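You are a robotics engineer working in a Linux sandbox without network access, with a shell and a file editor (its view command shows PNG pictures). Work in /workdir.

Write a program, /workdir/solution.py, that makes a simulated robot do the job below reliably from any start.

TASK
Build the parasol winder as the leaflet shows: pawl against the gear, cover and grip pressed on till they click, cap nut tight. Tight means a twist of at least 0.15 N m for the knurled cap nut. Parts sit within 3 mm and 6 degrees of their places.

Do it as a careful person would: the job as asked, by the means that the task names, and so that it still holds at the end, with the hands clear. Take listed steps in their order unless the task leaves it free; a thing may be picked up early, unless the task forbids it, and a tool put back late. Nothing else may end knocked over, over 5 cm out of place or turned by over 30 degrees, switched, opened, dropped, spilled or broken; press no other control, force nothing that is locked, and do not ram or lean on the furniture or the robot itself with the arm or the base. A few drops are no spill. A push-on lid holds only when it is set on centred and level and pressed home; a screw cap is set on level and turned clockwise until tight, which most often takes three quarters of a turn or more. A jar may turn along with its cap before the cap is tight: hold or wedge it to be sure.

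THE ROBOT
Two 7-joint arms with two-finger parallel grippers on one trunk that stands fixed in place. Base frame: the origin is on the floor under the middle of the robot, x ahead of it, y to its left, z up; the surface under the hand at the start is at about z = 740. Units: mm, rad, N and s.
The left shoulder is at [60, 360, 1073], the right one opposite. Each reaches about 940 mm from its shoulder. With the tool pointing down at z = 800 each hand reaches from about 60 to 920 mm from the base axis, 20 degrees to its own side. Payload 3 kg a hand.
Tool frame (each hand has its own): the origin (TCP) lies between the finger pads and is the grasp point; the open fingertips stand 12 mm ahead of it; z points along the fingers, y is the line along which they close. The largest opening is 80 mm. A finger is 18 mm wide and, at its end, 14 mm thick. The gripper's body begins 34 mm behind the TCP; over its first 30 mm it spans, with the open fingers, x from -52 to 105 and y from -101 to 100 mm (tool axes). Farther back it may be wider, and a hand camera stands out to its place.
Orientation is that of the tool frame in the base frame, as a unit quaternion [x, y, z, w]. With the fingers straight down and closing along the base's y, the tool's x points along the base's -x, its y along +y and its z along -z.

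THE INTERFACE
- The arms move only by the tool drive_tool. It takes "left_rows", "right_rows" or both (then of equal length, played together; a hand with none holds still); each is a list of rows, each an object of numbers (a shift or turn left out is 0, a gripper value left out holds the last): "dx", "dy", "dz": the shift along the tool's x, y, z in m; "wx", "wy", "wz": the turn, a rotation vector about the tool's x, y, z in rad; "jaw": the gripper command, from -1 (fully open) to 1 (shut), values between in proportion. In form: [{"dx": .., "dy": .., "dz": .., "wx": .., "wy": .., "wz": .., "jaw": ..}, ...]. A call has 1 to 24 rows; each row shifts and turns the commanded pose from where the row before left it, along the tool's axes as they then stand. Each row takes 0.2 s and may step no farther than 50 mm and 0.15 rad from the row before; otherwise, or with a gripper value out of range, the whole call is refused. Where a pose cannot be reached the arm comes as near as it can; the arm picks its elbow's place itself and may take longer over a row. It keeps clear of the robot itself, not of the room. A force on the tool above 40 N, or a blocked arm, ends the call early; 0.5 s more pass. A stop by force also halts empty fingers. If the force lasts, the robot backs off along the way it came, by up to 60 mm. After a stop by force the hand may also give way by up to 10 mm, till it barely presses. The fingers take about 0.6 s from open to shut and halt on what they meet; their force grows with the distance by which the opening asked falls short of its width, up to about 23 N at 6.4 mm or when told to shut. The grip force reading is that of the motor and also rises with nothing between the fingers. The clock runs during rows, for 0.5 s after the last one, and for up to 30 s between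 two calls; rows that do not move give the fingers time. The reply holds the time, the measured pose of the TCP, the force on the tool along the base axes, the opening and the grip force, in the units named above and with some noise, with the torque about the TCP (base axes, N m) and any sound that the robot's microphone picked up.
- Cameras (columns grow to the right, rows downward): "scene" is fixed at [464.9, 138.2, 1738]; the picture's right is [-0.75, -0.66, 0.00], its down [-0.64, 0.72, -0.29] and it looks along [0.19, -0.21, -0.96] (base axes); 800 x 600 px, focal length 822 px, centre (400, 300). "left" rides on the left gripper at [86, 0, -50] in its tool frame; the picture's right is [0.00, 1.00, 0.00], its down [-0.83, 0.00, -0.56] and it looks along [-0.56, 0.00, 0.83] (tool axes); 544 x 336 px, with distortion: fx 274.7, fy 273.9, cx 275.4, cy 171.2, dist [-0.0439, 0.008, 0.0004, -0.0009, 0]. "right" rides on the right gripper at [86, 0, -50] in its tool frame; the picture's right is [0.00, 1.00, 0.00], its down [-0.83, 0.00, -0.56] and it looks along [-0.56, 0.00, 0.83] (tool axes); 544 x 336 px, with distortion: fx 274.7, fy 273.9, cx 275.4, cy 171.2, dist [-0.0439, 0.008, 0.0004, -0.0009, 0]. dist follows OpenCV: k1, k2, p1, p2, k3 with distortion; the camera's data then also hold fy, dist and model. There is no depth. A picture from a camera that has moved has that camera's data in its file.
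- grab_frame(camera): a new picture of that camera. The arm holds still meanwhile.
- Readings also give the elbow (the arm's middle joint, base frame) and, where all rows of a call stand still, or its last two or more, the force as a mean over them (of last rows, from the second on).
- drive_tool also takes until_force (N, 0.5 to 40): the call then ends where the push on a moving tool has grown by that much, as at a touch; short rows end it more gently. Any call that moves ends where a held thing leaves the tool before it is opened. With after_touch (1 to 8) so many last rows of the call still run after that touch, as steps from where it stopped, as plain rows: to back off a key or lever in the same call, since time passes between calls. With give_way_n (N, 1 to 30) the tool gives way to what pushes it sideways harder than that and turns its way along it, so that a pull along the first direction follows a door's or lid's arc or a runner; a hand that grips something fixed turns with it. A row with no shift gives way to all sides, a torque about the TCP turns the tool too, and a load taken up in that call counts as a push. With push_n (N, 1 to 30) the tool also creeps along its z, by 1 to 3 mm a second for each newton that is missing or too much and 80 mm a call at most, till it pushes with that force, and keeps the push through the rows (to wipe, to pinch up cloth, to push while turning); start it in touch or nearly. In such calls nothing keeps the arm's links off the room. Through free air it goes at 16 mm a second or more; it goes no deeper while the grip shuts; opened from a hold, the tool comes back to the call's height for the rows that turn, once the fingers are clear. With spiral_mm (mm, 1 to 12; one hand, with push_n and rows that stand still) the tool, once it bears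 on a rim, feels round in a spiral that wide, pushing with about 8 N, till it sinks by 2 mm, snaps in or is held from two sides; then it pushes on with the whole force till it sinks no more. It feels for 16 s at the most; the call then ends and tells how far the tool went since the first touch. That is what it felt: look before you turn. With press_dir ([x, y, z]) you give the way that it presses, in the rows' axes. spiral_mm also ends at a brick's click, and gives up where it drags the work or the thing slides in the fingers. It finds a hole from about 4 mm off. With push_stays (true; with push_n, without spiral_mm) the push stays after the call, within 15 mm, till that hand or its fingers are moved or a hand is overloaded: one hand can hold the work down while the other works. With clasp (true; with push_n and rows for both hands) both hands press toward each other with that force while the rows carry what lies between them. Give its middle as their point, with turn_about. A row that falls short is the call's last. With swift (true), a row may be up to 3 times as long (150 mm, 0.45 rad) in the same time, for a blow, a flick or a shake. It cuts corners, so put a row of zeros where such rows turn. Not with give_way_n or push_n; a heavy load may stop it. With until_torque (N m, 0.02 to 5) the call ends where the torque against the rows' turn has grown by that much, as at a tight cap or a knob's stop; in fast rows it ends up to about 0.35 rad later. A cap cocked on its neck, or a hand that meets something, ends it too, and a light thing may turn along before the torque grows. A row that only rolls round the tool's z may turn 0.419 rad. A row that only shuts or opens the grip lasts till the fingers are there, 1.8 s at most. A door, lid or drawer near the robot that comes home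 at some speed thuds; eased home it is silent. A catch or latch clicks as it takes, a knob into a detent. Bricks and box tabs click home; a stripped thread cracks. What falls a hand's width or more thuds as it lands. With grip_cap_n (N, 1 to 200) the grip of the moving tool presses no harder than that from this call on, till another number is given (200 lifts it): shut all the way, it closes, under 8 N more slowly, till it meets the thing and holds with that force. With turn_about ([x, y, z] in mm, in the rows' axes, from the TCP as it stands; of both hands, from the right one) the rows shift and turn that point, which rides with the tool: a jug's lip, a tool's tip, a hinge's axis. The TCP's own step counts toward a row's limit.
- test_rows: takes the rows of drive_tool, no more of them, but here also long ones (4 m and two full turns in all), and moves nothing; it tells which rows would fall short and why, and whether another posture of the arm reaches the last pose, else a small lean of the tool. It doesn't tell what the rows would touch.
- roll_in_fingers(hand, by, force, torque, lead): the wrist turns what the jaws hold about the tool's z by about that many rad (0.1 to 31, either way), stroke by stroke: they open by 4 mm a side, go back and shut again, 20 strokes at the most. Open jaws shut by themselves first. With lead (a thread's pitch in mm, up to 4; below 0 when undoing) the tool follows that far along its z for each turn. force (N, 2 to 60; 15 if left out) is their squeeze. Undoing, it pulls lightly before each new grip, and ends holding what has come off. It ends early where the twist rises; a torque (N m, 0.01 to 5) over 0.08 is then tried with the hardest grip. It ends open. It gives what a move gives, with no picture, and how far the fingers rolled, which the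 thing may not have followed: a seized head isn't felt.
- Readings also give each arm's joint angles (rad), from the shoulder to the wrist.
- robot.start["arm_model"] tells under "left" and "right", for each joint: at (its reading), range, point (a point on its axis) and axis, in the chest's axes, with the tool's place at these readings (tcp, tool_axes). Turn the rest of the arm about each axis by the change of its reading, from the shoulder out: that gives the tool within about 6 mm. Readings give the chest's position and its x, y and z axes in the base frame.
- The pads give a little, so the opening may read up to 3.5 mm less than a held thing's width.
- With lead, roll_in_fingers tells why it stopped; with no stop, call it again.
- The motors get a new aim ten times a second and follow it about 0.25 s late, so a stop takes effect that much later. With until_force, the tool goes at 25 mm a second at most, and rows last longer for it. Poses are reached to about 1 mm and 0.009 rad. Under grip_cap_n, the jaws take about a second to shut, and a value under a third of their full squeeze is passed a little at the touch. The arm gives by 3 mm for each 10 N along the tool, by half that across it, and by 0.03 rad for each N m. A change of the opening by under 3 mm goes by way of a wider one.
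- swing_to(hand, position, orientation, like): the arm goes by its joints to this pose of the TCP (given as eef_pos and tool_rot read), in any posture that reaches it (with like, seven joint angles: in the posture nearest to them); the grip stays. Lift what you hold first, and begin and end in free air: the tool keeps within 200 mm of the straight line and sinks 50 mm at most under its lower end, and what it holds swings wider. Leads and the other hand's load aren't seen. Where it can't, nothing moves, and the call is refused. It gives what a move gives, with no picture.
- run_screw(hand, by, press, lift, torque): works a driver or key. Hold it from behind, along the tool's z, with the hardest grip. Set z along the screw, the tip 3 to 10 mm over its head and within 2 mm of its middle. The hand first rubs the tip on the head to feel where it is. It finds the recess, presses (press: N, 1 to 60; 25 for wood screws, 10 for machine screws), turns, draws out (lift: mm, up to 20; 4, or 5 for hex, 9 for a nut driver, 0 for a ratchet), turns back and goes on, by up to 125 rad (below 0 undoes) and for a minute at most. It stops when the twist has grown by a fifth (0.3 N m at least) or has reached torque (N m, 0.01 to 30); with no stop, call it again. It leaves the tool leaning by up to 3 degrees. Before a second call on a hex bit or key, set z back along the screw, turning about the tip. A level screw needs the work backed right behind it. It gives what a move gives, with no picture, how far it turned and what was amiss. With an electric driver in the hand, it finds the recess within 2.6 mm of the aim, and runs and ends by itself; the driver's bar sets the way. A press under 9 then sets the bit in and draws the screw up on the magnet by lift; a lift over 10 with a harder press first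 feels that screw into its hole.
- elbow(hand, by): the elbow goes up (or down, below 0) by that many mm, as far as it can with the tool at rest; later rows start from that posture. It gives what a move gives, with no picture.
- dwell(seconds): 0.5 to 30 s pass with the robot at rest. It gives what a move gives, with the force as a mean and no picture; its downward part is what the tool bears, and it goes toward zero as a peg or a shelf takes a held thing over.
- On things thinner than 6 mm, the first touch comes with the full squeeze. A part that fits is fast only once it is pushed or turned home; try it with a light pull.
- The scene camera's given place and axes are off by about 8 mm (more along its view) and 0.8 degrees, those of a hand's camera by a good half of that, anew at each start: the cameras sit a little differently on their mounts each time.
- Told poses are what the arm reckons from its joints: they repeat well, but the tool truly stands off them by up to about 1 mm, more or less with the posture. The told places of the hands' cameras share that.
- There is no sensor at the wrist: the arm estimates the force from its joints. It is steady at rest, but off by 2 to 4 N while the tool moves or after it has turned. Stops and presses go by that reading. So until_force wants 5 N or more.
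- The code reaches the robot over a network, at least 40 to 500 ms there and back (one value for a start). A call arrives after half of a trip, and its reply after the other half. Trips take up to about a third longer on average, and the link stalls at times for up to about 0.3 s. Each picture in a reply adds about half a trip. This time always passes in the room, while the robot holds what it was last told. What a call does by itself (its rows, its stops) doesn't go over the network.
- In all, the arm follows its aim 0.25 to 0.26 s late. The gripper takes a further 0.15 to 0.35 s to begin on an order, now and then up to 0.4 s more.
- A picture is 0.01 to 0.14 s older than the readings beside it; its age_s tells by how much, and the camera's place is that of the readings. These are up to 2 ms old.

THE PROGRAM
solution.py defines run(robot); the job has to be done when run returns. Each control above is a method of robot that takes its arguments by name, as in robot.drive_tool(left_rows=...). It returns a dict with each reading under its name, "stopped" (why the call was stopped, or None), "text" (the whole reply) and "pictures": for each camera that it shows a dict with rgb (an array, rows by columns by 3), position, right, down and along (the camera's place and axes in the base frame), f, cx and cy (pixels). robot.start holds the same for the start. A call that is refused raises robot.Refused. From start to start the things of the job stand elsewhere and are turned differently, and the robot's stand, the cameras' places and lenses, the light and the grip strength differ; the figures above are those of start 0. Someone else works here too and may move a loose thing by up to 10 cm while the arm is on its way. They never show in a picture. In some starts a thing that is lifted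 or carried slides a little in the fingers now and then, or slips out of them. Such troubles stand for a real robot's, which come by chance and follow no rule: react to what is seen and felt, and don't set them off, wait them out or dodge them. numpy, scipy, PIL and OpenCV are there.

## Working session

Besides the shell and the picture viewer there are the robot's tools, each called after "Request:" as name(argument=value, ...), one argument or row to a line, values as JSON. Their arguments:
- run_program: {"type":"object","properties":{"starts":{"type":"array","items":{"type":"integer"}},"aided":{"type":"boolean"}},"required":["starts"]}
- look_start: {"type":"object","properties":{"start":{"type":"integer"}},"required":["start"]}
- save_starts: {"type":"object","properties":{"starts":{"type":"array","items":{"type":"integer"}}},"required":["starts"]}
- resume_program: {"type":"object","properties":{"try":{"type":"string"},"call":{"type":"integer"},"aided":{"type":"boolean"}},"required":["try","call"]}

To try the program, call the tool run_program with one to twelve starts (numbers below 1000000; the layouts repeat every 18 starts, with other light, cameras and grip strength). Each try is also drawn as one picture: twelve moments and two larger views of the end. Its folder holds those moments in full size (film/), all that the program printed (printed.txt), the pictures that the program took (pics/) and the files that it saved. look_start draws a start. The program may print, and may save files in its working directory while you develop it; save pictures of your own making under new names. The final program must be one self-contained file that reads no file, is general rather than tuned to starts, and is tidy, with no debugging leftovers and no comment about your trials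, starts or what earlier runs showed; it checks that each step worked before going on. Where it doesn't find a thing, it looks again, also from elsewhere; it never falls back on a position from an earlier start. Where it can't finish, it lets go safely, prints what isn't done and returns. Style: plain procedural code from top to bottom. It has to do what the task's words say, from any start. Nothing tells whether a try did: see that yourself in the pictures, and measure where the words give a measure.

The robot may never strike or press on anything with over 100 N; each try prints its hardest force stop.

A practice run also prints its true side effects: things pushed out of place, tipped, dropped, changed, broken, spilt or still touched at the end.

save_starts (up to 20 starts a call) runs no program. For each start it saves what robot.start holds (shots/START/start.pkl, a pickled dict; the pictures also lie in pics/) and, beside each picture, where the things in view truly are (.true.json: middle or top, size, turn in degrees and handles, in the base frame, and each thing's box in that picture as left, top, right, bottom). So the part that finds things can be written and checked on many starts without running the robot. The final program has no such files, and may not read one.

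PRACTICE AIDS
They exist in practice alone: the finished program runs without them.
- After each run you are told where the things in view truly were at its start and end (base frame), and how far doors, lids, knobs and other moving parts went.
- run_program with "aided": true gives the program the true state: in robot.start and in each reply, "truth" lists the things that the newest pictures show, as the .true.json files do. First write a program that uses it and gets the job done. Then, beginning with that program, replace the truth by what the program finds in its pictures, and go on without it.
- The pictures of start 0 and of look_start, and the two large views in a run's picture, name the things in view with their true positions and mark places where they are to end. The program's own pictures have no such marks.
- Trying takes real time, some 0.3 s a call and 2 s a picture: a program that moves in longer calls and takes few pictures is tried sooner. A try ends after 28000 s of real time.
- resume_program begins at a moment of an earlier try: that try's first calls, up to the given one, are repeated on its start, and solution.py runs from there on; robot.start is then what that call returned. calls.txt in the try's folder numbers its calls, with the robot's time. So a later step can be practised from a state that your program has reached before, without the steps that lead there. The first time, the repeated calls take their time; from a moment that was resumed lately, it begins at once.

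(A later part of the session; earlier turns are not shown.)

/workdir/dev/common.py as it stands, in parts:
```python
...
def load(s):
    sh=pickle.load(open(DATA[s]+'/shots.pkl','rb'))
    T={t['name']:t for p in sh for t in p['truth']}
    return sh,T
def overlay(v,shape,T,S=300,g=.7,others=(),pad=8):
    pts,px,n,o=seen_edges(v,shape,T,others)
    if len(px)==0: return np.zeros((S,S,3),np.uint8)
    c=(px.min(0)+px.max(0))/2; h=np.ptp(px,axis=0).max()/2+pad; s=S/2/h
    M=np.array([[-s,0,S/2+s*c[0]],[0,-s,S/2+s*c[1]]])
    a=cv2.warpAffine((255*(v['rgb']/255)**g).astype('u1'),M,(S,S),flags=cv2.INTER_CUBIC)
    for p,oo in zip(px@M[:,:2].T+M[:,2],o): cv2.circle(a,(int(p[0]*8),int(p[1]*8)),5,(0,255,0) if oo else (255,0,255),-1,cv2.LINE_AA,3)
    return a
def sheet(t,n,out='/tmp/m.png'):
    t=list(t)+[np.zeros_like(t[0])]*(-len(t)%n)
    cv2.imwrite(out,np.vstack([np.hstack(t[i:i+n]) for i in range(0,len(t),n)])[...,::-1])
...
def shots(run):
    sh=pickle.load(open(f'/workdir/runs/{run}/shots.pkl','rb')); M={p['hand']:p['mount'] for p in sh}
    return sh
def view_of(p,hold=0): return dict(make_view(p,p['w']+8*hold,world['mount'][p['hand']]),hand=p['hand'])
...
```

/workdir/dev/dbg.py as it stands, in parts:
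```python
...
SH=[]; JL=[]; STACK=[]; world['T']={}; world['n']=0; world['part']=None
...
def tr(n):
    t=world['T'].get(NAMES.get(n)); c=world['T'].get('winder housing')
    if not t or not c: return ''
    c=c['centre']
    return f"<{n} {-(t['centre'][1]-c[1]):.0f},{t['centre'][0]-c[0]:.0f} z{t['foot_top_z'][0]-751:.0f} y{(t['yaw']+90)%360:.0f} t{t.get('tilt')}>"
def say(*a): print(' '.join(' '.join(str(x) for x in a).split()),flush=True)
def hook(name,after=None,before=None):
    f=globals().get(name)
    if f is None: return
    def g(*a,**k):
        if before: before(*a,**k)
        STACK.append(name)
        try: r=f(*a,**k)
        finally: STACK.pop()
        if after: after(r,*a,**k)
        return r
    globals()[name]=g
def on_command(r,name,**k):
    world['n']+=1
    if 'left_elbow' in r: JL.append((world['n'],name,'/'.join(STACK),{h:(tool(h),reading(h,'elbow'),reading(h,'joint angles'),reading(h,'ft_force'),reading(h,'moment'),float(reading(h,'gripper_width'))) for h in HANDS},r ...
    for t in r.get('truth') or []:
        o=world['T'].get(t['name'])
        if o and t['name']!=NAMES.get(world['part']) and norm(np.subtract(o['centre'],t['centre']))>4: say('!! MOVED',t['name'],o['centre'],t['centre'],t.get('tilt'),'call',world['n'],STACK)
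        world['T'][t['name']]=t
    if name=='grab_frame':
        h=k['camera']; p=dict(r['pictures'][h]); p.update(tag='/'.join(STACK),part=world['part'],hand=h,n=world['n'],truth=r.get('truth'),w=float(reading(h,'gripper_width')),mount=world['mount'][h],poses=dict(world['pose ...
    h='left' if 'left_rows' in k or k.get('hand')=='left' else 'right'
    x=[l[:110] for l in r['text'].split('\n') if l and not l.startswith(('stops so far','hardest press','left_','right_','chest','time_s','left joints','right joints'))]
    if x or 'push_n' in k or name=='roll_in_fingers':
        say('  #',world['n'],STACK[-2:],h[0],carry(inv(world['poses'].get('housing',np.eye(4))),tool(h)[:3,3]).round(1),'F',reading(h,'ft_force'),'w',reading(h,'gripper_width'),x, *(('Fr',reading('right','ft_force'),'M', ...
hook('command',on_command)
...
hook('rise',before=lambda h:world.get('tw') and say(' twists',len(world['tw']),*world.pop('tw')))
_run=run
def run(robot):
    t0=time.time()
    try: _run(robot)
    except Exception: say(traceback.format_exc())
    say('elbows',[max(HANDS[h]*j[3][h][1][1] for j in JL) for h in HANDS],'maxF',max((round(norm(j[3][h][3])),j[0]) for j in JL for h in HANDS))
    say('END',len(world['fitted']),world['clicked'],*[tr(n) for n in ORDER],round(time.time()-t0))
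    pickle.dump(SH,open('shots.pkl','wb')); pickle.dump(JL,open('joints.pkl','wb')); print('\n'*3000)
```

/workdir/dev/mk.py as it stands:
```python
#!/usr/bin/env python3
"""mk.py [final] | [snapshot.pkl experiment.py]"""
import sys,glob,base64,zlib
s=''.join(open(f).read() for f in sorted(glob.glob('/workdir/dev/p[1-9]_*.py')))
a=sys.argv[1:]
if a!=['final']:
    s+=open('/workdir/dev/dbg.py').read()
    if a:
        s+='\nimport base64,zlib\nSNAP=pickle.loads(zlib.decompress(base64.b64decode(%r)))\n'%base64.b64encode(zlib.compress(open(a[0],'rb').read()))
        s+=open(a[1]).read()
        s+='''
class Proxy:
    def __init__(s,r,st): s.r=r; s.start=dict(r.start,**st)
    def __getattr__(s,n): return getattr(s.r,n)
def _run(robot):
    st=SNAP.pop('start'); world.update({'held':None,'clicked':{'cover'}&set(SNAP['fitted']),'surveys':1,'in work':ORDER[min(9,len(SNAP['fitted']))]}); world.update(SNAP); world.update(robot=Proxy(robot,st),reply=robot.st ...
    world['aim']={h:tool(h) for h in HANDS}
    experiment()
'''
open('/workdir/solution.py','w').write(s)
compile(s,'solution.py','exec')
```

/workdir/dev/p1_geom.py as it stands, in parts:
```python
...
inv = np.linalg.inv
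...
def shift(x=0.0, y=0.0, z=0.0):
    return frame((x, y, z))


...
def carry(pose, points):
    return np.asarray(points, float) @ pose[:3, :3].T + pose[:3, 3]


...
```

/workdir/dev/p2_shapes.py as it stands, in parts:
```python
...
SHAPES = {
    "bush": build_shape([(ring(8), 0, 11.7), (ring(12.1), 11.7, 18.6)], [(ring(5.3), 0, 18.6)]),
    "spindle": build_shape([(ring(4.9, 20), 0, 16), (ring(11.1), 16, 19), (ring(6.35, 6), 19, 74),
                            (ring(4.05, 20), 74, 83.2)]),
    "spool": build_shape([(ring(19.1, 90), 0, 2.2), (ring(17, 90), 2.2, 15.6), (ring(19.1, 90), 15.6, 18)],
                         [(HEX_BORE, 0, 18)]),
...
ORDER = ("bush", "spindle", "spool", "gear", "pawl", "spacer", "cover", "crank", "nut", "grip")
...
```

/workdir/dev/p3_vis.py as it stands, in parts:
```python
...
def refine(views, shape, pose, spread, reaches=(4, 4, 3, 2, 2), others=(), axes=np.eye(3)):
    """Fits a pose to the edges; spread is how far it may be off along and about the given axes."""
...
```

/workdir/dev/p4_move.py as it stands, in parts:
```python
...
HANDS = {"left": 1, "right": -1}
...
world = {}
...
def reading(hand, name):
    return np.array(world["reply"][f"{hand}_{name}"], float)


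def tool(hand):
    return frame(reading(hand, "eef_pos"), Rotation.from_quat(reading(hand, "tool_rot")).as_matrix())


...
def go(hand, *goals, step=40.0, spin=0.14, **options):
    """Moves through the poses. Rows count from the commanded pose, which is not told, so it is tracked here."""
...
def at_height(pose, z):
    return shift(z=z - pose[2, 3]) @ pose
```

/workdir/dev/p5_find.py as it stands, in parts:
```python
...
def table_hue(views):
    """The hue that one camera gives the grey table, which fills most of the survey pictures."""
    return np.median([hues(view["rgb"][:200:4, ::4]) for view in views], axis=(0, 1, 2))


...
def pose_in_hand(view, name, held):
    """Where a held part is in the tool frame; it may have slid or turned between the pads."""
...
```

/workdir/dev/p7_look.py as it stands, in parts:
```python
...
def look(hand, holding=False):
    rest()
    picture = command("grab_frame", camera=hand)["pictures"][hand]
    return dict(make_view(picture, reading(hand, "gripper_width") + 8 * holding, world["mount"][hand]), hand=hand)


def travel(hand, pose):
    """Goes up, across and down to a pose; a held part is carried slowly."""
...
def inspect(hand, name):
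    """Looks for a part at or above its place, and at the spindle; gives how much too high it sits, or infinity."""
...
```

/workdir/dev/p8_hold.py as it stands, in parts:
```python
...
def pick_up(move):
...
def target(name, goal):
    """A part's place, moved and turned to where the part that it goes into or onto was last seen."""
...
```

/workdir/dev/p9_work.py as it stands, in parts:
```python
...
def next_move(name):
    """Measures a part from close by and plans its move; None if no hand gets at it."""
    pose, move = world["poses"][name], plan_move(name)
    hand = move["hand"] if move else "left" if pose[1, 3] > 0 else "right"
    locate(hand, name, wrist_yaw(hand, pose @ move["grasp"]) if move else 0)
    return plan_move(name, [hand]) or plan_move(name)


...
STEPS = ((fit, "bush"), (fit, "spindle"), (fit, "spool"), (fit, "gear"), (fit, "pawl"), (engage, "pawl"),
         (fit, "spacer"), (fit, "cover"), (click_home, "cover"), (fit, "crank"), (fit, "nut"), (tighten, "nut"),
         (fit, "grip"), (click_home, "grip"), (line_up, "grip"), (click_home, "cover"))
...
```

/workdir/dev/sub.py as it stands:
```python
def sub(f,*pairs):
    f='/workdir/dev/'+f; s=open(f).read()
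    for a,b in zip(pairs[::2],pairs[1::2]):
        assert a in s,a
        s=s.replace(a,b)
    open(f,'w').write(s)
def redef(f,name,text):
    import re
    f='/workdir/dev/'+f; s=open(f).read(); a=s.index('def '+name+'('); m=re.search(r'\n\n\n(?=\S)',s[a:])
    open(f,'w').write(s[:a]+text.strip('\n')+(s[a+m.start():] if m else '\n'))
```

```bash
cd /workdir; dev/show 017_start20 | cut -c1-200 | head -60
```

```text
calib [710.17 -30.88 750.5 ] -89.89 0.39
calib [709.8 -31.39 751.92] -90.54 0.38
leaflet [ 25.7 205.3 -10.6] yaw 0.4 lean [ 0.3 -60.2]
detect cover [-223.2 139.6 19.6] yaw 11.3 lean [ 0. -0.1] [0.43] <cover -221,141 z0 y10 t0>
detect spool [-242. 12.1 8.6] yaw 98.3 lean [-0. 0.1] [0.55] <spool -241,15 z0 y214 t0>
detect gear [246.7 -44.2 5.3] yaw 120.6 lean [-0. 0.] [0.35] <gear 245,-45 z0 y180 t0>
detect pawl [213.9 89.2 5.8] yaw 36.5 lean [ 0. -0.] [0.46] <pawl 213,88 z0 y35 t0>
detect crank [ 1.8 131. 12.6] yaw 52.4 lean [-0. -0.1] [0.43] <crank 2,130 z0 y52 t0>
detect nut [190.2 7.6 8. ] yaw 87.4 lean [0. 0.] [0.39] <nut 189,7 z0 y300 t0>
detect bush [-319.5 -1.2 -1.5] yaw 89.6 lean [-0. -0.] [0.57] <bush -319,3 z-11 y330 t0>
detect spindle [-62.2 132.1 40.6] yaw 129.1 lean [-0. 0.2] [0.12, 0.37, 0.09, 0.06] <spindle -61,131 z0 y191 t0>
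detect grip [279.4 126.2 19.4] yaw 88.6 lean [-0. 0.] [0.14, 0.43, 0.06, 0.2] <grip 279,126 z0 y268 t0>
detect spacer [-299.6 132.4 1.2] yaw 89.4 lean [87.4 -0.6] [0.32, 0.35] <spacer 17,-100 z-16 y183 t90>
search bush 2 0.59 [-319. 3.4 -1.5] yaw 91.5 lean [-0. -0.] <bush -319,3 z-11 y330 t0>
pick bush left fit z 24.0 pitch 0.0 yaws -54.0 -85.0 open 14
grasped [-0.1 0.3 -0.1] [0. 0. 0.1] w 22.9 ag 0.59
inhand [-0.2 -0.1 -0.1] [-0. 0. 2.2] ag 0.42 [-16.9 1. 68.6] yaw 57.6 lean [-0.2 0.1] <bush -18,1 z68 y274 t0>
CHECK bush 0.7 0.66 2 [-18.4 0.5 45.3] yaw 1.1 lean [-0.1 -1. ] <bush -18,0 z45 y276 t0>
search spindle 2 0.3 [-60.5 131.5 43.6] yaw 129.9 lean [-0.2 0.3] <spindle -61,131 z0 y191 t0>
search spindle 4 0.42 [-60.8 131.1 42.6] yaw 130.7 lean [-0.1 0.1] <spindle -61,131 z0 y191 t0>
pick spindle left fit z 60.0 pitch 0.35 yaws -199.0 -90.0 open 14
grasped [ 0.3 -0.3 -0.2] [ 0.1 0.3 -0.1] w 10.6 ag 0.45
# 208 [rise, drive] l [-61.6 130.4 192.5] F [0.9 1.2 0. ] w 0.0 [the held thing left the tool; the commanded pose is now the measured one]
Trying again: the spindle slipped in or from the fingers.
CHECK spindle inf 0.13 2 [-18.6 0.1 46.7] yaw 0.1 lean [ 0.9 -1.2] <spindle -103,146 z-11 y262 t96>
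detect spindle False [0.17, 0.09, 0.09, 0.18, 0.13, 0.08] <spindle -103,146 z-11 y262 t96>
detect cover [-222.9 139.4 19.3] yaw 11.1 lean [ 0.1 -0. ] [0.43] <cover -221,141 z0 y10 t0>
detect spool [-241.3 12. 8.5] yaw 146.9 lean [-0.1 0.1] [0.52] <spool -241,15 z0 y214 t0>
detect gear [245.7 -44.9 5.5] yaw 150.8 lean [-0. -0.] [0.32] <gear 245,-45 z0 y180 t0>
detect pawl [213.3 88.3 6.5] yaw 33.0 lean [0. 0.] [0.42] <pawl 213,88 z0 y35 t0>
detect crank [ 1.3 130.9 11.6] yaw 52.7 lean [0.1 0.1] [0.53] <crank 2,130 z0 y52 t0>
detect nut [190.2 7.6 8. ] yaw 122.2 lean [0. 0.] [0.36, 0.07, 0.16, 0.07] <nut 189,7 z0 y300 t0>
detect spindle False [0.12, 0.16, 0.12] <spindle -103,146 z-11 y262 t96>
detect grip [278.7 125.7 19.9] yaw 87.7 lean [0. 0.1] [0.19, 0.08, 0.46] <grip 279,126 z0 y268 t0>
detect spacer [ 17.5 -99.5 -0.9] yaw -176.6 lean [-3.4 86.5] [0.35, 0.18, 0.31, 0.16] <spacer 17,-100 z-16 y183 t90>
detect cover [-221.4 141.2 19.3] yaw 11.2 lean [-0.9 -2.5] [0.35, 0.06, 0.02, 0.04, 0.06, 0.07] <cover -221,141 z0 y10 t0>
detect spool [-242.7 13.8 9.4] yaw 100.1 lean [0.1 0.1] [0.46] <spool -241,15 z0 y214 t0>
detect gear [246. -42.1 4.5] yaw 120.2 lean [-0. 0.] [0.38] <gear 245,-45 z0 y180 t0>
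detect pawl [213.7 91.8 4.5] yaw 35.1 lean [ 0. -0.] [0.47] <pawl 213,88 z0 y35 t0>
detect crank [ 1.2 131.7 11.9] yaw 52.7 lean [0.1 0.1] [0.52] <crank 2,130 z0 y52 t0>
detect nut [189.6 10.2 7.5] yaw 122.2 lean [-0. 0.] [0.44] <nut 189,7 z0 y300 t0>
detect spindle [-105.7 147.3 7.4] yaw -106.6 lean [-71.4 17.6] [0.3, 0.1, 0.14, 0.14, 0.13] <spindle -103,146 z-11 y262 t96>
detect grip [280.4 128.4 18.9] yaw 89.7 lean [0.1 0. ] [0.18, 0.46, 0.1, 0.03] <grip 279,126 z0 y268 t0>
detect spacer [ 17.8 -98.4 0.6] yaw 4.0 lean [ 3.9 -85.1] [0.34, 0.15, 0.08] <spacer 17,-100 z-16 y183 t90>
search spindle 2 0.39 [-103. 146.3 9. ] yaw -107.6 lean [-70.7 18.5] <spindle -103,146 z-11 y262 t96>
search spindle 4 0.35 [-102.9 146.4 8.9] yaw -107.9 lean [-70.2 18.8] <spindle -103,146 z-11 y262 t96>
search cover 2 0.48 [-221. 141.7 21.7] yaw 10.3 lean [-0.1 0.3] <cover -221,141 z0 y10 t0>
pick cover left aside z 46.0 pitch 0.17 yaws -80.0 -90.0 open 14
grasped [-0. -0.4 0.1] [-0. -0.1 -0.3] w 57.6 ag 0.63
# 484 [rise, drive] l [-225.4 141. 194.2] F [-1.9 1.3 0.1] w 0.0 [heard: thud, the held thing left the tool; the commanded pose is now the measured one]
Trying again: the cover slipped in or from the fingers.
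search spindle 2 0.34 [-103.2 145.9 8.9] yaw -108.3 lean [-70.7 18.4] <spindle -103,146 z-11 y262 t96>
search spindle 4 0.34 [-103.3 145.9 9. ] yaw -108.3 lean [-70.7 18.4] <spindle -103,146 z-11 y262 t96>
search crank 2 0.43 [ 0.9 129.2 13.5] yaw 52.3 lean [-0.1 0. ] <crank 2,130 z0 y52 t0>
pick crank right aside z 26.0 pitch 0.35 yaws 193.0 111.0 open 14
grasped [-0.5 -0.2 -0.7] [ 0.2 -0.1 0.1] w 6.8 ag 0.48
search spindle 2 0.33 [-103.4 145.9 8.9] yaw -108.3 lean [-70.6 18.5] <spindle -103,146 z-11 y262 t96>
search spindle 4 0.32 [-103.2 146. 8.8] yaw -108.5 lean [-70.6 18.5] <spindle -103,146 z-11 y262 t96>
Trying again: no hand can get at the spindle.
search spindle 2 0.37 [-103.2 145.9 8.9] yaw -108.4 lean [-70.6 18.5] <spindle -103,146 z-11 y262 t96>
```

```bash
cd /workdir; for s in 23 29 31; do echo "#### $s"; dev/show 017_start$s | sed -n '/^== cover/,$p' | cut -c1-230 | head -32; done
```

```text
#### 23
#### 29
#### 31
```

```bash
cd /workdir; for s in 23 29 31; do echo "#### $s"; dev/show 017_start$s | sed -n '/^pick cover.*fit/,$p' | cut -c1-250 | head -30; done
```

```text
#### 23
pick cover left fit z 46.0 pitch 0.0 yaws 97.0 -90.0 open 14
grasped [-0.5 0. 0.7] [ 0.1 0. -0. ] w 57.4 ag 0.63
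inhand [-1.5 -0.4 -0.4] [-0. 0.3 0. ] ag 0.44 [ 2.3 -0.3 142.7] yaw 0.2 lean [ 0.4 -0.1] <cover 2,0 z142 y0 t0>
# 655 [insert, drive] l [ -4.7 0.3 101.4] F [-0.6 -0.1 -0.6] w 57.4 [heard: snap, TOUCH]
CHECK cover 0.0 0.5 2 [-18.5 0.1 56. ] yaw 0.5 lean [ 0.7 -0.3] <cover -0,0 z56 y0 t0> [-17.8 0.6 121.7] yaw -0.5 lean [ 0.1 -0.1] <spindle -17,1 z47 y297 t0>
search crank 2 0.53 [167.8 142.8 13.6] yaw -113.0 lean [ 0. -0.] <crank 169,142 z0 y247 t0>
pick crank right fit z 16.0 pitch 0.0 yaws -3.0 110.0 open 14
grasped [ 0.2 0. -0.4] [-0.1 0. -0. ] w 22.8 ag 0.46
inhand [-0.3 -0.4 0.1] [-0.1 -0.3 -0.4] ag 0.47 [ 9.7 -0.1 142.3] yaw -0.6 lean [ 0.2 -0.1] <crank 10,0 z142 y0 t0>
# 700 [insert, drive] r [-16.5 1.6 123.2] F [ 0.4 -1.6 0.9] w 22.8 [TOUCH]
CHECK crank -0.3 0.49 2 [-17.7 1.1 106.7] yaw -2.7 lean [ 2.1 -0.5] <crank 12,0 z104 y357 t3> [-17.7 0.7 121.6] yaw -0.6 lean [ 0.1 -0. ] <spindle -17,1 z47 y297 t0>
search nut 2 0.52 [134.8 21.2 7.4] yaw 91.8 lean [ 0. -0.] <nut 135,20 z0 y307 t0>
pick nut right fit z 17.0 pitch 0.0 yaws 109.0 90.0 open 11
grasped [-0.2 0.2 -0.4] [-0. 0. -0.] w 24.1 ag 0.55
inhand [-0.5 -0.3 0.4] [0. 0.6 1.2] ag 0.44 [-18.8 0.5 142.3] yaw 71.0 lean [-0.6 -0. ] <nut -18,1 z142 y287 t0>
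# 739 [insert, drive] r [-16.8 0.8 148.1] F [-0.8 -1.4 2.3] w 24.1 [TOUCH]
CHECK nut 7.4 0.46 2 [-17. 0.4 130.4] yaw 0.4 lean [0. 0.9] <nut -17,1 z130 y288 t0>
CHECK nut 7.8 0.51 2 [-17. 0.4 130.8] yaw 0.1 lean [-0.2 0.5] <nut -17,1 z130 y288 t0>
# 771 [drive] l [-397. -272.1 247.9] F [ 2. -3.6 1.9] w 38.3 [the held thing left the tool; the commanded pose is now the measured one]
CHECK nut -0.3 0.46 2 [-18.5 1. 122.7] yaw 1.4 lean [-0.3 0.2] <nut -19,1 z123 y182 t0>
search grip 2 0.32 [255.4 78.9 17.7] yaw 93.9 lean [ 0. -0.] <grip 256,77 z0 y295 t0>
search grip 4 0.39 [255.4 78.8 17.6] yaw 98.2 lean [-0. 0.1] <grip 256,77 z0 y295 t0>
pick grip right fit z 26.0 pitch 0.0 yaws 52.0 43.0 open 14
grasped [ 0.6 -0.1 -1.1] [ 0. -0.2 0.1] w 21.8 ag 0.33
inhand [ 0.5 -0.2 0.4] [ 0.1 -0. -2.4] ag 0.23 [ 43.5 -3.7 146.4] yaw 92.5 lean [-0.3 0.1] <grip 44,-3 z148 y288 t1>
# 991 [insert, drive] r [ 44.3 -0.5 157.6] F [ 2. -1.3 1.4] w 21.8 [TOUCH]
# 992 [press, drive] r [ 44.5 2.6 156.2] F [ 0.5 -1. 3. ] w 21.8 [went: [2.8, 0.1, -0.8], heard: pop, SANK]
!! MOVED crank arm [665.0, -44.0, 870.0] [664.0, -40.0, 872.0] 0 call 993 [insert, drive]
!! MOVED knurled cap nut [662.0, -16.0, 882.0] [660.0, -12.0, 882.0] 0 call 993 [insert, drive]
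inhand [-0.2 -0.2 -0.2] [ 0.1 -0.1 -0.3] ag 0.29 [ 43.4 1.5 141.7] yaw 90.8 lean [ 0.2 -0.6] <grip 43,1 z143 y286 t1>
#### 29
pick cover left fit z 46.0 pitch 0.0 yaws 64.0 -90.0 open 14
grasped [-0.3 -0.2 0.2] [-0.2 0.2 0.3] w 57.7 ag 0.65
inhand [-0.3 -0.7 -0.6] [-0. 0.2 0.2] ag 0.47 [ -0.3 0.9 142.3] yaw -0.0 lean [ 0.3 -0.2] <cover -1,1 z142 y0 t0>
# 575 [insert, drive] l [ -2.9 -0.5 101.4] F [-1.5 -1.9 -0.8] w 57.7 [heard: snap, TOUCH]
CHECK cover -0.4 0.56 2 [-18. 0.3 55.6] yaw -0.4 lean [-0.6 -0.4] <cover -0,0 z56 y0 t0> [-18. 0.5 121.5] yaw -0.8 lean [0.2 0. ] <spindle -18,1 z47 y178 t0>
search crank 2 0.55 [-61.9 131.6 13.3] yaw -67.5 lean [ 0. -0.1] <crank -62,132 z0 y292 t0>
pick crank left fit z 16.0 pitch 0.0 yaws 3.0 70.0 open 14
grasped [-0.2 0.4 0.9] [ 0. -0.1 0.1] w 23.4 ag 0.53
inhand [ 0.9 -1. -0.4] [-0. -0.2 -1.2] ag 0.5 [ 10.6 0.2 142.4] yaw 0.2 lean [ 0.2 -0.1] <crank 10,0 z142 y0 t0>
CHECK crank -0.2 0.54 2 [-18.4 0.7 106.8] yaw -1.8 lean [ 2.5 -0.2] <crank 11,0 z104 y358 t3> [-18.4 0.6 121.5] yaw -1.2 lean [0.1 0. ] <spindle -18,1 z47 y178 t0>
search nut 2 0.55 [159.8 40.5 7.1] yaw 107.9 lean [-0. -0.] <nut 160,40 z0 y180 t0>
pick nut right fit z 14.0 pitch 0.0 yaws 126.0 54.0 open 14
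grasped [ 0. 0.3 -0.4] [-0.1 -0.1 0.3] w 25.2 ag 0.62
inhand [-1.3 -0.3 0.2] [-0. 0.3 -0.6] ag 0.47 [-20. 2. 142.2] yaw 37.1 lean [-0.3 -0. ] <nut -19,1 z142 y108 t0>
# 657 [insert, drive] r [-17.2 -0.7 144.8] F [ 0.5 -0.6 0.3] w 25.2 [TOUCH]
CHECK nut 7.8 0.51 2 [-17.4 -0.1 130.8] yaw -1.1 lean [0.1 0.6] <nut -17,0 z130 y107 t0>
CHECK nut 7.1 0.5 2 [-17.1 0.1 130.1] yaw -1.5 lean [0.1 0.4] <nut -17,0 z130 y107 t0>
CHECK nut 0.3 0.5 2 [-17.2 0.5 123.3] yaw -2.2 lean [-0.2 0.6] <nut -17,1 z123 y33 t0>
search grip 2 0.43 [247.3 148.6 17.4] yaw 91.5 lean [-0. 0.2] <grip 249,148 z0 y340 t0>
pick grip right fit z 26.0 pitch 0.0 yaws 63.0 46.0 open 14
grasped [ 0.1 -0.3 -0.3] [-0. -0. 0.1] w 21.7 ag 0.48
inhand [1.2 0. 0.6] [0.2 0.2 0.1] ag 0.28 [ 42.9 -1.5 146.4] yaw 75.3 lean [-0.3 -0. ] <grip 44,-1 z148 y325 t0>
# 898 [insert, drive] r [ 43.3 -0.6 157. ] F [0.1 0. 1.1] w 21.7 [TOUCH]
# 899 [press, drive] r [ 44.2 -0.5 153.9] F [0.6 1.7 7.2] w 21.3 [went: [-0.2, -0.7, -2.6], heard: pop]
# 900 [insert, drive] r [ 44.3 -0.7 154.7] F [0.3 1.6 3.6] w 21.3 [TOUCH]
!! MOVED winder spindle [612.0, 87.0, 841.0] [612.0, 83.0, 842.0] 8 call 901 [insert, press, drive]
!! MOVED spacer sleeve [611.0, 87.0, 851.0] [612.0, 82.0, 852.0] 8 call 901 [insert, press, drive]
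!! MOVED crank arm [614.0, 57.0, 870.0] [617.0, 51.0, 869.0] 8 call 901 [insert, press, drive]
!! MOVED beige winder cover [610.0, 70.0, 829.0] [611.0, 66.0, 833.0] 5 call 901 [insert, press, drive]
!! MOVED knurled cap nut [613.0, 84.0, 882.0] [614.0, 77.0, 883.0] 8 call 901 [insert, press, drive]
#### 31
pick cover left fit z 46.0 pitch 0.0 yaws -90.0 -90.0 open 14
grasped [-0.9 -0.1 -0.8] [0.2 0. 0.2] w 57.8 ag 0.75
inhand [-0.7 -0.7 -0.2] [ 0. -0. -0.2] ag 0.43 [ 0.8 1.3 142.5] yaw 0.2 lean [ 0. -0.3] <cover -0,1 z142 y0 t0>
# 446 [insert, drive] l [ -3.7 -1. 103.3] F [ 2.9 -4.6 -2.9] w 57.8 [heard: snap, TOUCH]
CHECK cover -0.5 0.51 2 [-18.1 0.1 55.5] yaw -0.0 lean [ 0.2 -0.2] <cover -0,0 z56 y0 t0> [-18.8 -0.4 121.4] yaw -0.3 lean [0.2 0. ] <spindle -19,0 z47 y179 t0>
search crank 2 0.48 [ 56.3 -124.1 7.9] yaw -119.3 lean [-0.5 -9.2] <crank 56,-124 z-12 y241 t9>
search crank 4 0.44 [ 56.3 -123.9 8. ] yaw -119.4 lean [ 0.4 -9.4] <crank 56,-124 z-12 y241 t9>
pick crank right fit z 23.0 pitch 0.0 yaws 32.0 151.0 open 14
grasped [0.3 0.1 0.1] [0. 0.1 0.2] w 22.4 ag 0.54
inhand [ 0.6 -0.1 -1. ] [0.1 0.3 0.7] ag 0.51 [ 11.2 0.3 144.5] yaw -0.9 lean [ 0.1 -0.4] <crank 11,0 z143 y359 t0>
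CHECK crank -0.0 0.58 2 [-18.8 -0.2 107. ] yaw -0.8 lean [ 2.3 -0.7] <crank 10,-1 z104 y359 t3> [-18.9 -0.2 121.3] yaw -0.5 lean [0.2 0.1] <spindle -19,0 z47 y179 t0>
search nut 2 0.57 [171.3 -78. 7.3] yaw 97.6 lean [-0. -0.] <nut 171,-78 z0 y242 t0>
pick nut right fit z 14.0 pitch 0.0 yaws 8.0 90.0 open 14
grasped [ 0.1 0.3 -1. ] [-0.1 0.1 -0.1] w 24.8 ag 0.49
inhand [-0.2 -0.2 0.2] [-0. 0.3 1.2] ag 0.46 [-18.2 0.1 143. ] yaw 178.8 lean [-0.4 -0.5] <nut -18,0 z142 y323 t0>
# 542 [insert, drive] r [-19.5 -0.2 145.9] F [-0.7 -0.5 0.3] w 24.8 [TOUCH]
CHECK nut 7.4 0.52 2 [-17.9 -0. 130.4] yaw -0.6 lean [0. 0.1] <nut -18,0 z130 y323 t0>
CHECK nut 7.5 0.51 2 [-17.8 -0. 130.5] yaw -0.7 lean [0. 0.4] <nut -18,0 z130 y323 t0>
CHECK nut -0.2 0.5 2 [-18.2 1.3 122.8] yaw -8.9 lean [-0.1 -0.4] <nut -19,1 z123 y243 t0>
search grip 2 0.41 [227.2 71.9 17.9] yaw 77.9 lean [-0.1 -0. ] <grip 227,72 z0 y257 t0>
pick grip right fit z 26.0 pitch 0.0 yaws 52.0 19.0 open 14
grasped [-0.3 -0.3 -0.7] [ 0. 0. -0.1] w 21.8 ag 0.33
inhand [-1.6 -0.2 2. ] [0.1 0.1 2.4] ag 0.23 [ 42.7 1.5 146. ] yaw 42.6 lean [-0. 0.1] <grip 43,1 z149 y222 t1>
# 778 [insert, drive] r [ 42.9 -2.1 157.1] F [-0.9 -1.4 -0.8] w 21.8 [TOUCH]
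!! MOVED crank arm [613.0, 7.0, 870.0] [617.0, 6.0, 870.0] 5 call 779 [insert, press, drive]
# 779 [press, drive] r [ 42.5 -1. 154.6] F [ 0.3 -6.6 7.4] w 21.8 [went: [1.4, 0.6, -2.4], heard: pop]
# 780 [insert, drive] r [ 42.6 -1.5 155.1] F [ 0.1 -0.3 2.3] w 21.8 [TOUCH]
# 781 [press, drive] r [ 42.3 -3.3 137.7] F [-1.1 0.1 2.7] w 21.8 [went: [-1.3, 0.3, -16.6], SANK]
# 782 [press, drive] r [ 42.4 -2.5 136.7] F [-1.5 -1.2 7.6] w 21.8 []
# 783 [press, drive] r [ 42.8 -1.9 135.9] F [-1.9 -3.8 9.7] w 21.8 []
```

```bash
cd /workdir; cat > dev/t8.py <<'EOF'
exec(open('dev/common.py').read())
t=[]
for run in ('017_start23','017_start29','017_start31'):
    sh=shots(run)
    ps=[p for p in sh if p['part']=='grip' and 'held' in p][:1]
    for p in ps:
        world['mount']={p['hand']:p['mount']}; world['poses']=p['poses']
        v=view_of(p,1); r=pose_in_hand(v,'grip',p['held'])
        a=cv2.resize(np.ascontiguousarray(p['rgb'][::-1,::-1][60:260,170:370]),(500,500),interpolation=cv2.INTER_CUBIC)
        t+=[a,overlay(v,SHAPES['grip'],v['tool']@p['held'],500,pad=30),overlay(v,SHAPES['grip'],v['tool']@r,500,pad=30)]
sheet(t,3)
EOF
export OMP_NUM_THREADS=1 OPENBLAS_NUM_THREADS=1; python3 dev/t8.py; for s in 20 23 29 31; do dev/show 017_start$s | grep -a "elbows\|Trying\|Stopped" | sort | uniq -c | cut -c1-200; done
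```

```text
      1 Stopped because ten attempts failed. Not done: fit the spindle, fit the spool, fit the gear, fit the pawl, engage the pawl, fit the spacer, fit the cover, click home the cover, fit the crank, 
      7 Trying again: no hand can get at the spindle.
      1 Trying again: the cover slipped in or from the fingers.
      1 Trying again: the spindle slipped in or from the fingers.
      1 elbows [np.float64(390.0), np.float64(389.8)] maxF (8, 505)
      1 Stopped because the grip was not found. Not done: fit the grip, click home the grip, line up the grip, click home the cover.
      1 Trying again: the cover is not where it was seen.
      1 Trying again: the grip is not where it was seen.
      1 elbows [np.float64(390.1), np.float64(391.0)] maxF (31, 1004)
      1 Stopped because the grip was not found. Not done: fit the grip, click home the grip, line up the grip, click home the cover.
      1 Trying again: the spool is not where it was seen.
      1 elbows [np.float64(389.8), np.float64(391.0)] maxF (30, 914)
      1 Stopped because the grip was not found. Not done: fit the grip, click home the grip, line up the grip, click home the cover.
      1 elbows [np.float64(390.9), np.float64(390.0)] maxF (25, 787)
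```

View /tmp/m.png

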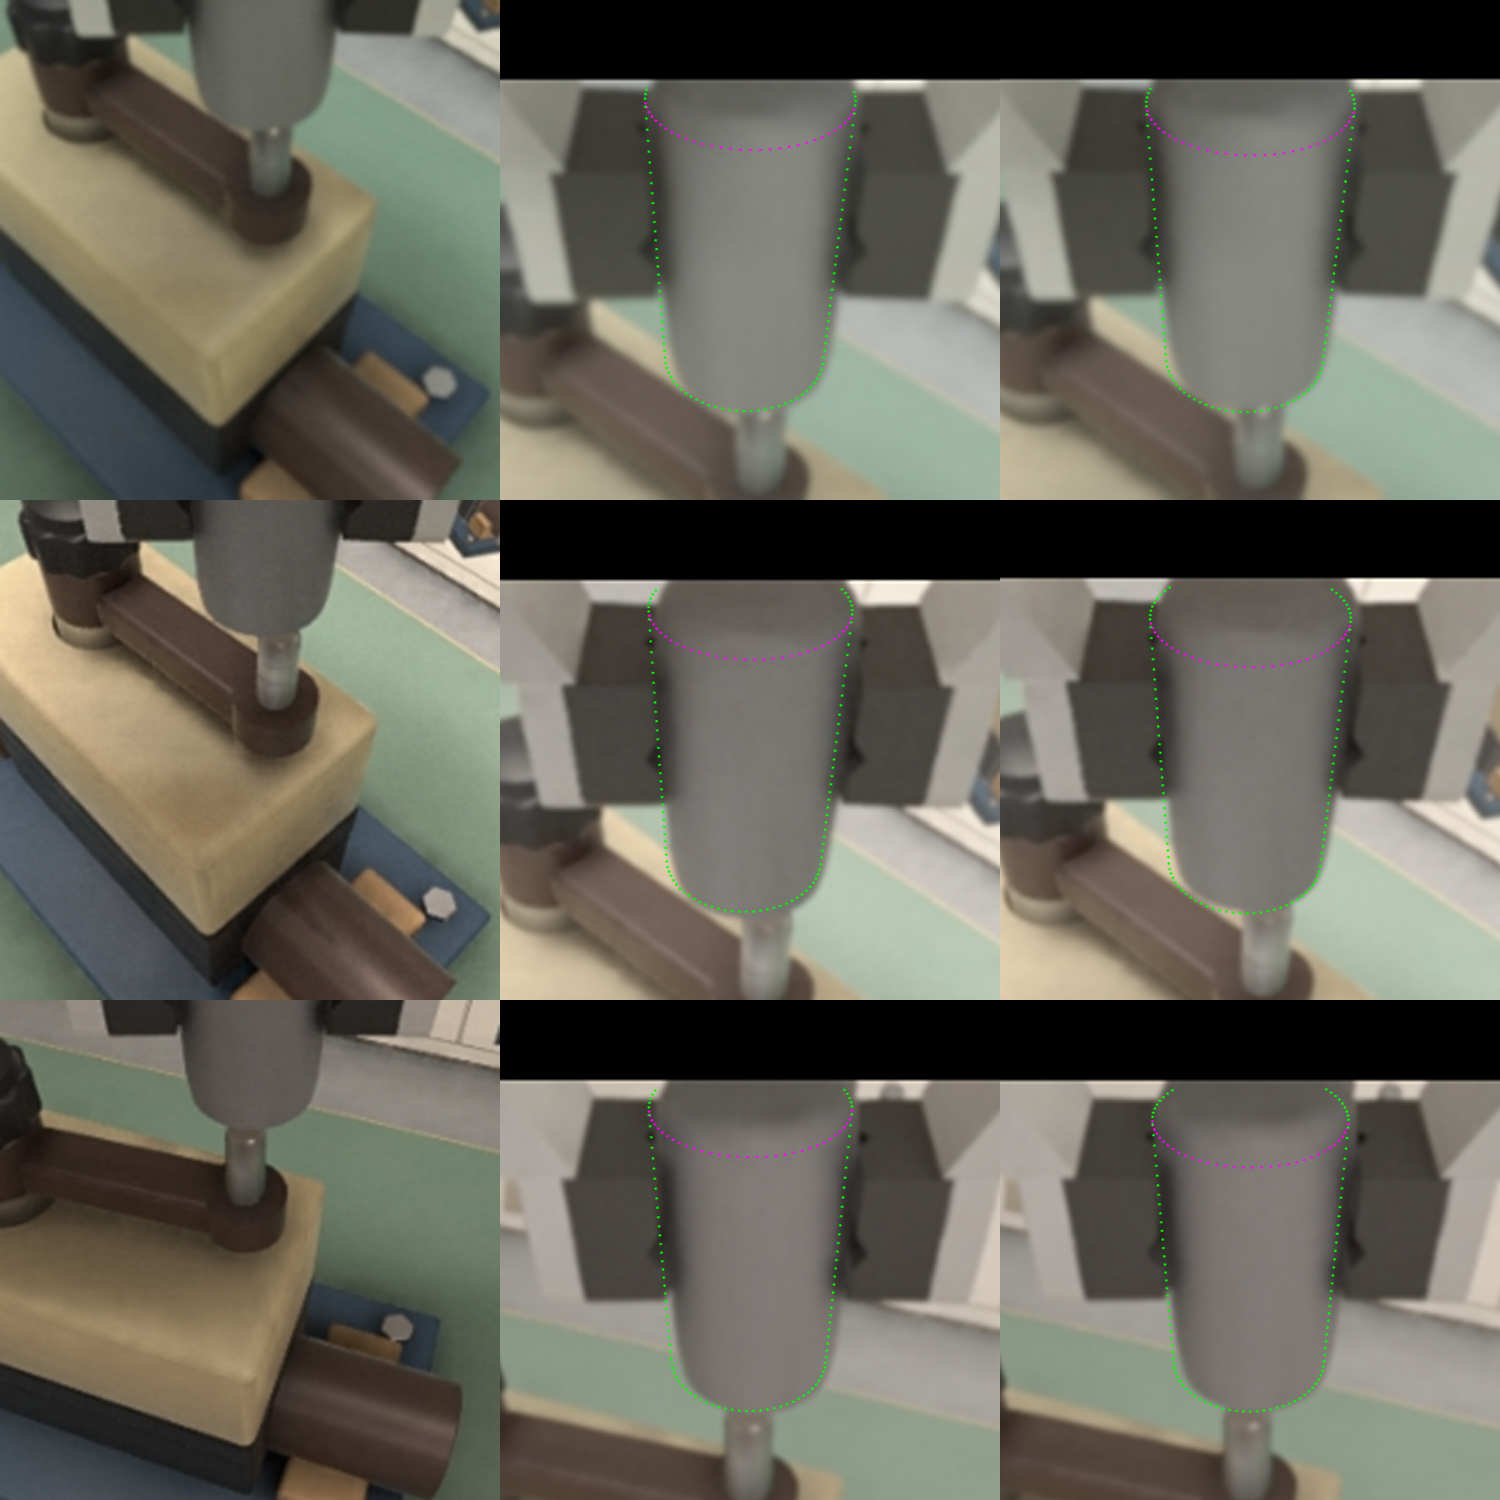

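```bash
cd /workdir; for s in 23 29 31; do echo "#### $s"; dev/show 017_start$s | sed -n '/^pick grip.*fit/,$p' | cut -c1-150 | sed -n '8,30p' | grep -v "MOVED\|detect"; done
```

```text
#### 23
inhand [-0.2 -0.2 -0.2] [ 0.1 -0.1 -0.3] ag 0.29 [ 43.4 1.5 141.7] yaw 90.8 lean [ 0.2 -0.6] <grip 43,1 z143 y286 t1>
# 997 [insert, drive] r [ 44.1 -1.4 156.7] F [ 0. -3.9 1.5] w 21.8 [TOUCH]
# 998 [press, drive] r [ 39. -1.2 141.6] F [-1. -1.5 0.6] w 21.8 [went: [-0.1, 5.0, -14.6], SANK]
# 999 [press, drive] r [ 39.4 -0.1 140.2] F [-0.9 -2.4 8.3] w 21.8 []
# 1000 [press, drive] r [ 39.6 0.4 139.8] F [-1.6 -3. 10.5] w 21.8 []
# 1001 [press, drive] r [ 39.7 0.8 139.2] F [-1. -5.3 13.6] w 21.8 []
# 1002 [press, drive] r [ 39.5 1.5 139.3] F [-0.4 -3.7 17.9] w 21.8 []
# 1003 [press, drive] r [ 39.3 2. 138.9] F [-2.5 -5.1 22.7] w 21.8 []
# 1004 [press, drive] r [ 39.4 3.1 138.2] F [-1.8 -5. 30.1] w 21.8 [heard: snap]
# 1005 [let_go, drive] r [ 39.5 3.5 140.4] F [-1.7 -2.1 0.1] w 28.7 [heard: pop]
CHECK grip inf 0.12 2 [ 42.9 0.5 128.3] yaw -0.4 lean [-0.6 -0.4] <grip -38,-110 z-11 y352 t89>
CHECK grip inf 0.12 2 [ 42.8 0.3 128.4] yaw -0.0 lean [-0.9 -0.2] <grip -38,-110 z-11 y352 t89>
search grip 2 0.37 [ -37.9 -110.4 0.6] yaw -8.9 lean [ -8.9 -80.4] <grip -38,-110 z-11 y352 t89>
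search grip 4 0.33 [ -38.1 -110.7 1.1] yaw -8.4 lean [ -8.4 -80.8] <grip -38,-110 z-11 y352 t89>
pick grip left aside z 34.0 pitch 1.22 yaws -9.0 -119.0 open 14
grasped [ 0.3 0.1 -0.2] [ 0.1 -0. -0. ] w 21.1 ag 0.35
#### 29
# 901 [press, drive] r [ 42.5 4.2 151.5] F [-3. 2.6 9.2] w 21.3 [went: [4.8, 2.2, -2.9]]
# 902 [insert, drive] r [ 43.4 4.7 151.6] F [-0.5 1.7 0.9] w 21.3 [TOUCH]
# 903 [press, drive] r [ 43.1 6.4 151.4] F [-1.7 1.7 6.5] w 21.3 [went: [1.6, 0.7, 0.1]]
inhand [-1.6 0. 0.5] [0. 0.2 0.1] ag 0.24 [ 42.5 7.1 138.1] yaw 73.8 lean [-1. -0.2] <grip 44,7 z141 y329 t1>
# 909 [press, drive] r [ 44.3 -1.1 138.7] F [-0.2 -1.2 6.7] w 21.3 []
# 910 [press, drive] r [ 44. -0.1 138.8] F [-1.4 -2.8 11.2] w 21.3 []
# 911 [press, drive] r [ 44. -0.3 138.8] F [-1.2 -1. 13.3] w 21.3 []
# 912 [press, drive] r [ 44. 0.1 138.6] F [-1.9 -3. 19. ] w 21.3 []
# 913 [press, drive] r [ 43.9 0.5 138.4] F [-3.7 -4.5 23.7] w 21.3 []
# 914 [press, drive] r [ 43.8 0.5 138.2] F [-4.4 -5.3 29.6] w 21.3 []
CHECK grip inf 0.08 2 [ 43.2 -0.5 130.8] yaw -0.1 lean [-0.4 0. ] <grip 64,-110 z-15 y5 t90>
CHECK grip inf 0.08 2 [ 43.3 -0.3 132.8] yaw 0.2 lean [-0.2 -0.1] <grip 64,-110 z-15 y5 t90>
Stopped because the grip was not found. Not done: fit the grip, click home the grip, line up the grip, click home the cover.
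elbows [np.float64(389.8), np.float64(391.0)] maxF (30, 914)
#### 31
# 781 [press, drive] r [ 42.3 -3.3 137.7] F [-1.1 0.1 2.7] w 21.8 [went: [-1.3, 0.3, -16.6], SANK]
# 782 [press, drive] r [ 42.4 -2.5 136.7] F [-1.5 -1.2 7.6] w 21.8 []
# 783 [press, drive] r [ 42.8 -1.9 135.9] F [-1.9 -3.8 9.7] w 21.8 []
# 784 [press, drive] r [ 42.6 -1.7 135.7] F [-2.9 -2.8 13. ] w 21.8 []
# 785 [press, drive] r [ 42.6 -1.9 135.4] F [-3.2 -3.6 17.6] w 21.4 []
# 786 [press, drive] r [ 42.1 -2.1 132.4] F [-6.6 -4. 19.5] w 21.4 []
# 787 [press, drive] r [ 42. -1.6 121.7] F [-4.3 -1.8 24.9] w 21.4 []
# 792 [travel, swing] r [ 47.3 8.9 196.1] F [ 0.1 3.4 -1.8] w 79.9 [heard: thud]
CHECK grip inf 0.1 2 [ 42.4 -1.3 129.6] yaw 1.0 lean [-0.5 0.2] <grip -167,-47 z-756 y158 t90>
CHECK grip inf 0.1 2 [ 42.7 -1.3 129.5] yaw 0.3 lean [-0.8 0.1] <grip -167,-47 z-756 y158 t90>
Stopped because the grip was not found. Not done: fit the grip, click home the grip, line up the grip, click home the cover.
elbows [np.float64(390.9), np.float64(390.0)] maxF (25, 787)
END 9 set() <bush -18,0 z44 y51 t7> <spindle -17,6 z46 y197 t10> <spool -17,4 z64 y313 t10> <gear -17,6 z82 y313 t10> <pawl 16,5 z85 y231 t0> <spacer 
```

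```bash
cd /workdir; ls runs/017_start31/*.pkl | tr '\n' ' '; python3 - <<'EOF'
import pickle
for r in (23,29,31):
    J=pickle.load(open(f'runs/017_start{r}/joints.pkl','rb')); S=pickle.load(open(f'runs/017_start{r}/shots.pkl','rb'))
    print(r,[(p['n'],p['tag'],p['part']) for p in S if p['part'] in('nut','grip')][:12])
EOF
```

```text
runs/017_start31/joints.pkl runs/017_start31/shots.pkl 23 [(728, 'pick_up/take_hold', 'nut'), (737, 'insert', 'nut'), (747, 'inspect', 'nut'), (750, 'inspect', 'nut'), (758, 'inspect', 'nut'), (761, 'inspect', 'nut'), (949, 'inspect', 'nut'), (952, 'inspect', 'nut'), (957, 'locate', 'nut'), (962, 'locate', 'nut'), (968, 'locate', 'nut'), (974, 'locate', 'nut')]
29 [(646, 'pick_up/take_hold', 'nut'), (655, 'insert', 'nut'), (664, 'inspect', 'nut'), (667, 'inspect', 'nut'), (674, 'inspect', 'nut'), (677, 'inspect', 'nut'), (867, 'inspect', 'nut'), (870, 'inspect', 'nut'), (875, 'locate', 'nut'), (881, 'locate', 'nut'), (887, 'pick_up/take_hold', 'grip'), (896, 'insert', 'grip')]
31 [(531, 'pick_up/take_hold', 'nut'), (540, 'insert', 'nut'), (550, 'inspect', 'nut'), (553, 'inspect', 'nut'), (560, 'inspect', 'nut'), (563, 'inspect', 'nut'), (748, 'inspect', 'nut'), (751, 'inspect', 'nut'), (756, 'locate', 'nut'), (761, 'locate', 'nut'), (767, 'pick_up/take_hold', 'grip'), (776, 'insert', 'grip')]
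```

```bash
cd /workdir; export OMP_NUM_THREADS=1 OPENBLAS_NUM_THREADS=1; cat > /tmp/ed.py <<'EOF'
exec(open('/workdir/dev/sub.py').read())
sub('dbg.py',"_run=run","STEPS=tuple((globals()[s.__name__],n) for s,n in STEPS)\n_run=run","    globals()[name]=g","    g.__name__=name; globals()[name]=g","STACK[-2:],h[0]","[s for s in STACK if s!='drive'][-2:],h[0]","[max(HANDS[h]*j[3][h][1][1] for j in JL)","[int(max(HANDS[h]*j[3][h][1][1] for j in JL))")
EOF
python3 /tmp/ed.py
cat > dev/mksnap.py <<'EOF'
exec(open('dev/common.py').read())
for r,n in ((23,952),(29,870),(31,751)):
    S=shots(f'017_start{r}'); st=pickle.load(open(f'shots/{r}/start.pkl','rb'))
    nx=[p for p in S if p['n']>n][0]; last={p['hand']:p for p in S if p['n']<=n}
    world['mount']={h:last[h]['mount'] for h in HANDS}
    W=dict(mount=world['mount'],housing={h:last[h]['poses']['housing'] for h in HANDS},poses=nx['poses'],fitted=list(ORDER[:9]),n=n,T={},part='grip',
      grey={h:table_hue([view_of(p) for p in S if p['hand']==h and p['tag'].endswith('survey')][:8]) for h in HANDS},start={k:st[k] for k in('arm_model','chest position','chest axes')})
    pickle.dump(W,open(f'runs/017_start{r}/w{n}.pkl','wb'))
EOF
python3 dev/mksnap.py; cat > dev/x5.py <<'EOF'
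def experiment():
    h='right'; H=world['housing'][h]
    def pin(): return carry(inv(H)@world['poses']['crank'],(60.3,0,24))
    say('stale',pin())
    inspect('left','crank'); say('left',carry(inv(world['housing']['left'])@world['poses']['crank'],(60.3,0,24)))
    inspect(h,'crank'); say('fresh',pin())
    move=next_move('grip'); pick_up(move)
    goal=target('grip',move['goal']); home=goal@inv(move['held'])
    travel(h,shift(z=36)@home)
    for dx,dy in [(0,0),(0.8,0),(-0.8,0),(0,0.8),(0,-0.8),(1.5,0),(-1.5,0),(0,1.5),(0,-1.5),(0,0)]:
        v=look(h,True); SH[-1]['held']=move['held']
        old=pin()
        world['poses']['crank']=refine([v],SHAPES['crank'],world['poses']['crank'],(0.5,1,0.05,0.001,0.001,0.03),(6,5,4,3,2),[(SHAPES['grip'],v['tool']@move['held']),(SHAPES['nut'],world['poses']['nut'])],H[:3,:3])
        home=target('grip',move['goal'])@inv(move['held']); aim=home@shift(dx,dy)
        go(h,shift(z=22)@aim,step=3); e1=(inv(home)@tool(h))[:3,3]
        ok=go(h,at_height(world['aim'][h],home[2,3]+10),step=1,until_force=5); e2=(inv(home)@tool(h))[:3,3]
        say('TRY',dx,dy,'pin',pin(),'before',e1,'after',e2,ok,'F',reading(h,'ft_force'),tr('crank'))
        go(h,at_height(world['aim'][h],home[2,3]+36),step=3)
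EOF
dev/mk.py runs/017_start31/w751.pkl dev/x5.py
```

```text
(no output)
```

Request:
resume_program(
  try="017_start31",
  call=751,
  aided=true,
)

```text
start 31: the program ran to its end; ended at 1594 s after 110 calls; force stops 0; side effects: pw grip is still touched; picture: runs/018_start31/film.png
truly, at the start (base frame, mm): small white bush middle [716.0, 298.0, 760.0], turned -38.0 degrees; winder spindle middle [718.0, 119.0, 793.0], turned 98.0 degrees; cord spool middle [725.0, 53.0, 760.0], turned 119.0 degrees; brass ratchet gear middle [428.0, -177.0, 744.0], turned -152.0 degrees; spacer sleeve middle [781.0, 173.0, 752.0], turned 57.0 degrees; crank arm middle [486.0, -36.0, 760.0], turned 151.0 degrees; red pawl middle [637.0, -262.0, 755.0], turned -51.0 degrees; beige winder cover middle [720.0, 210.0, 772.0], turned -90.0 degrees; knurled cap nut middle [532.0, -151.0, 759.0], turned 152.0 degrees; grey crank grip middle [682.0, -207.0, 770.0], turned 167.0 degrees; winder housing middle [610.0, 20.0, 798.0], turned -90.0 degrees; winder job board middle [645.0, 20.0, 755.0], turned -90.0 degrees
truly, at the end (base frame, mm): spacer sleeve middle [611.0, 39.0, 851.0], turned 17.0 degrees; crank arm middle [616.0, 11.0, 872.0], turned -80.0 degrees; beige winder cover middle [610.0, 20.0, 829.0], turned -90.0 degrees; knurled cap nut middle [611.0, 39.0, 882.0], turned 160.0 degrees; grey crank grip middle [621.0, -21.0, 925.0], turned 105.0 degrees; winder housing middle [610.0, 20.0, 798.0], turned -90.0 degrees; winder job board middle [645.0, 20.0, 755.0], turned -90.0 degrees; winder leaflet middle [930.0, -20.0, 873.0], turned -90.0 degrees
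```

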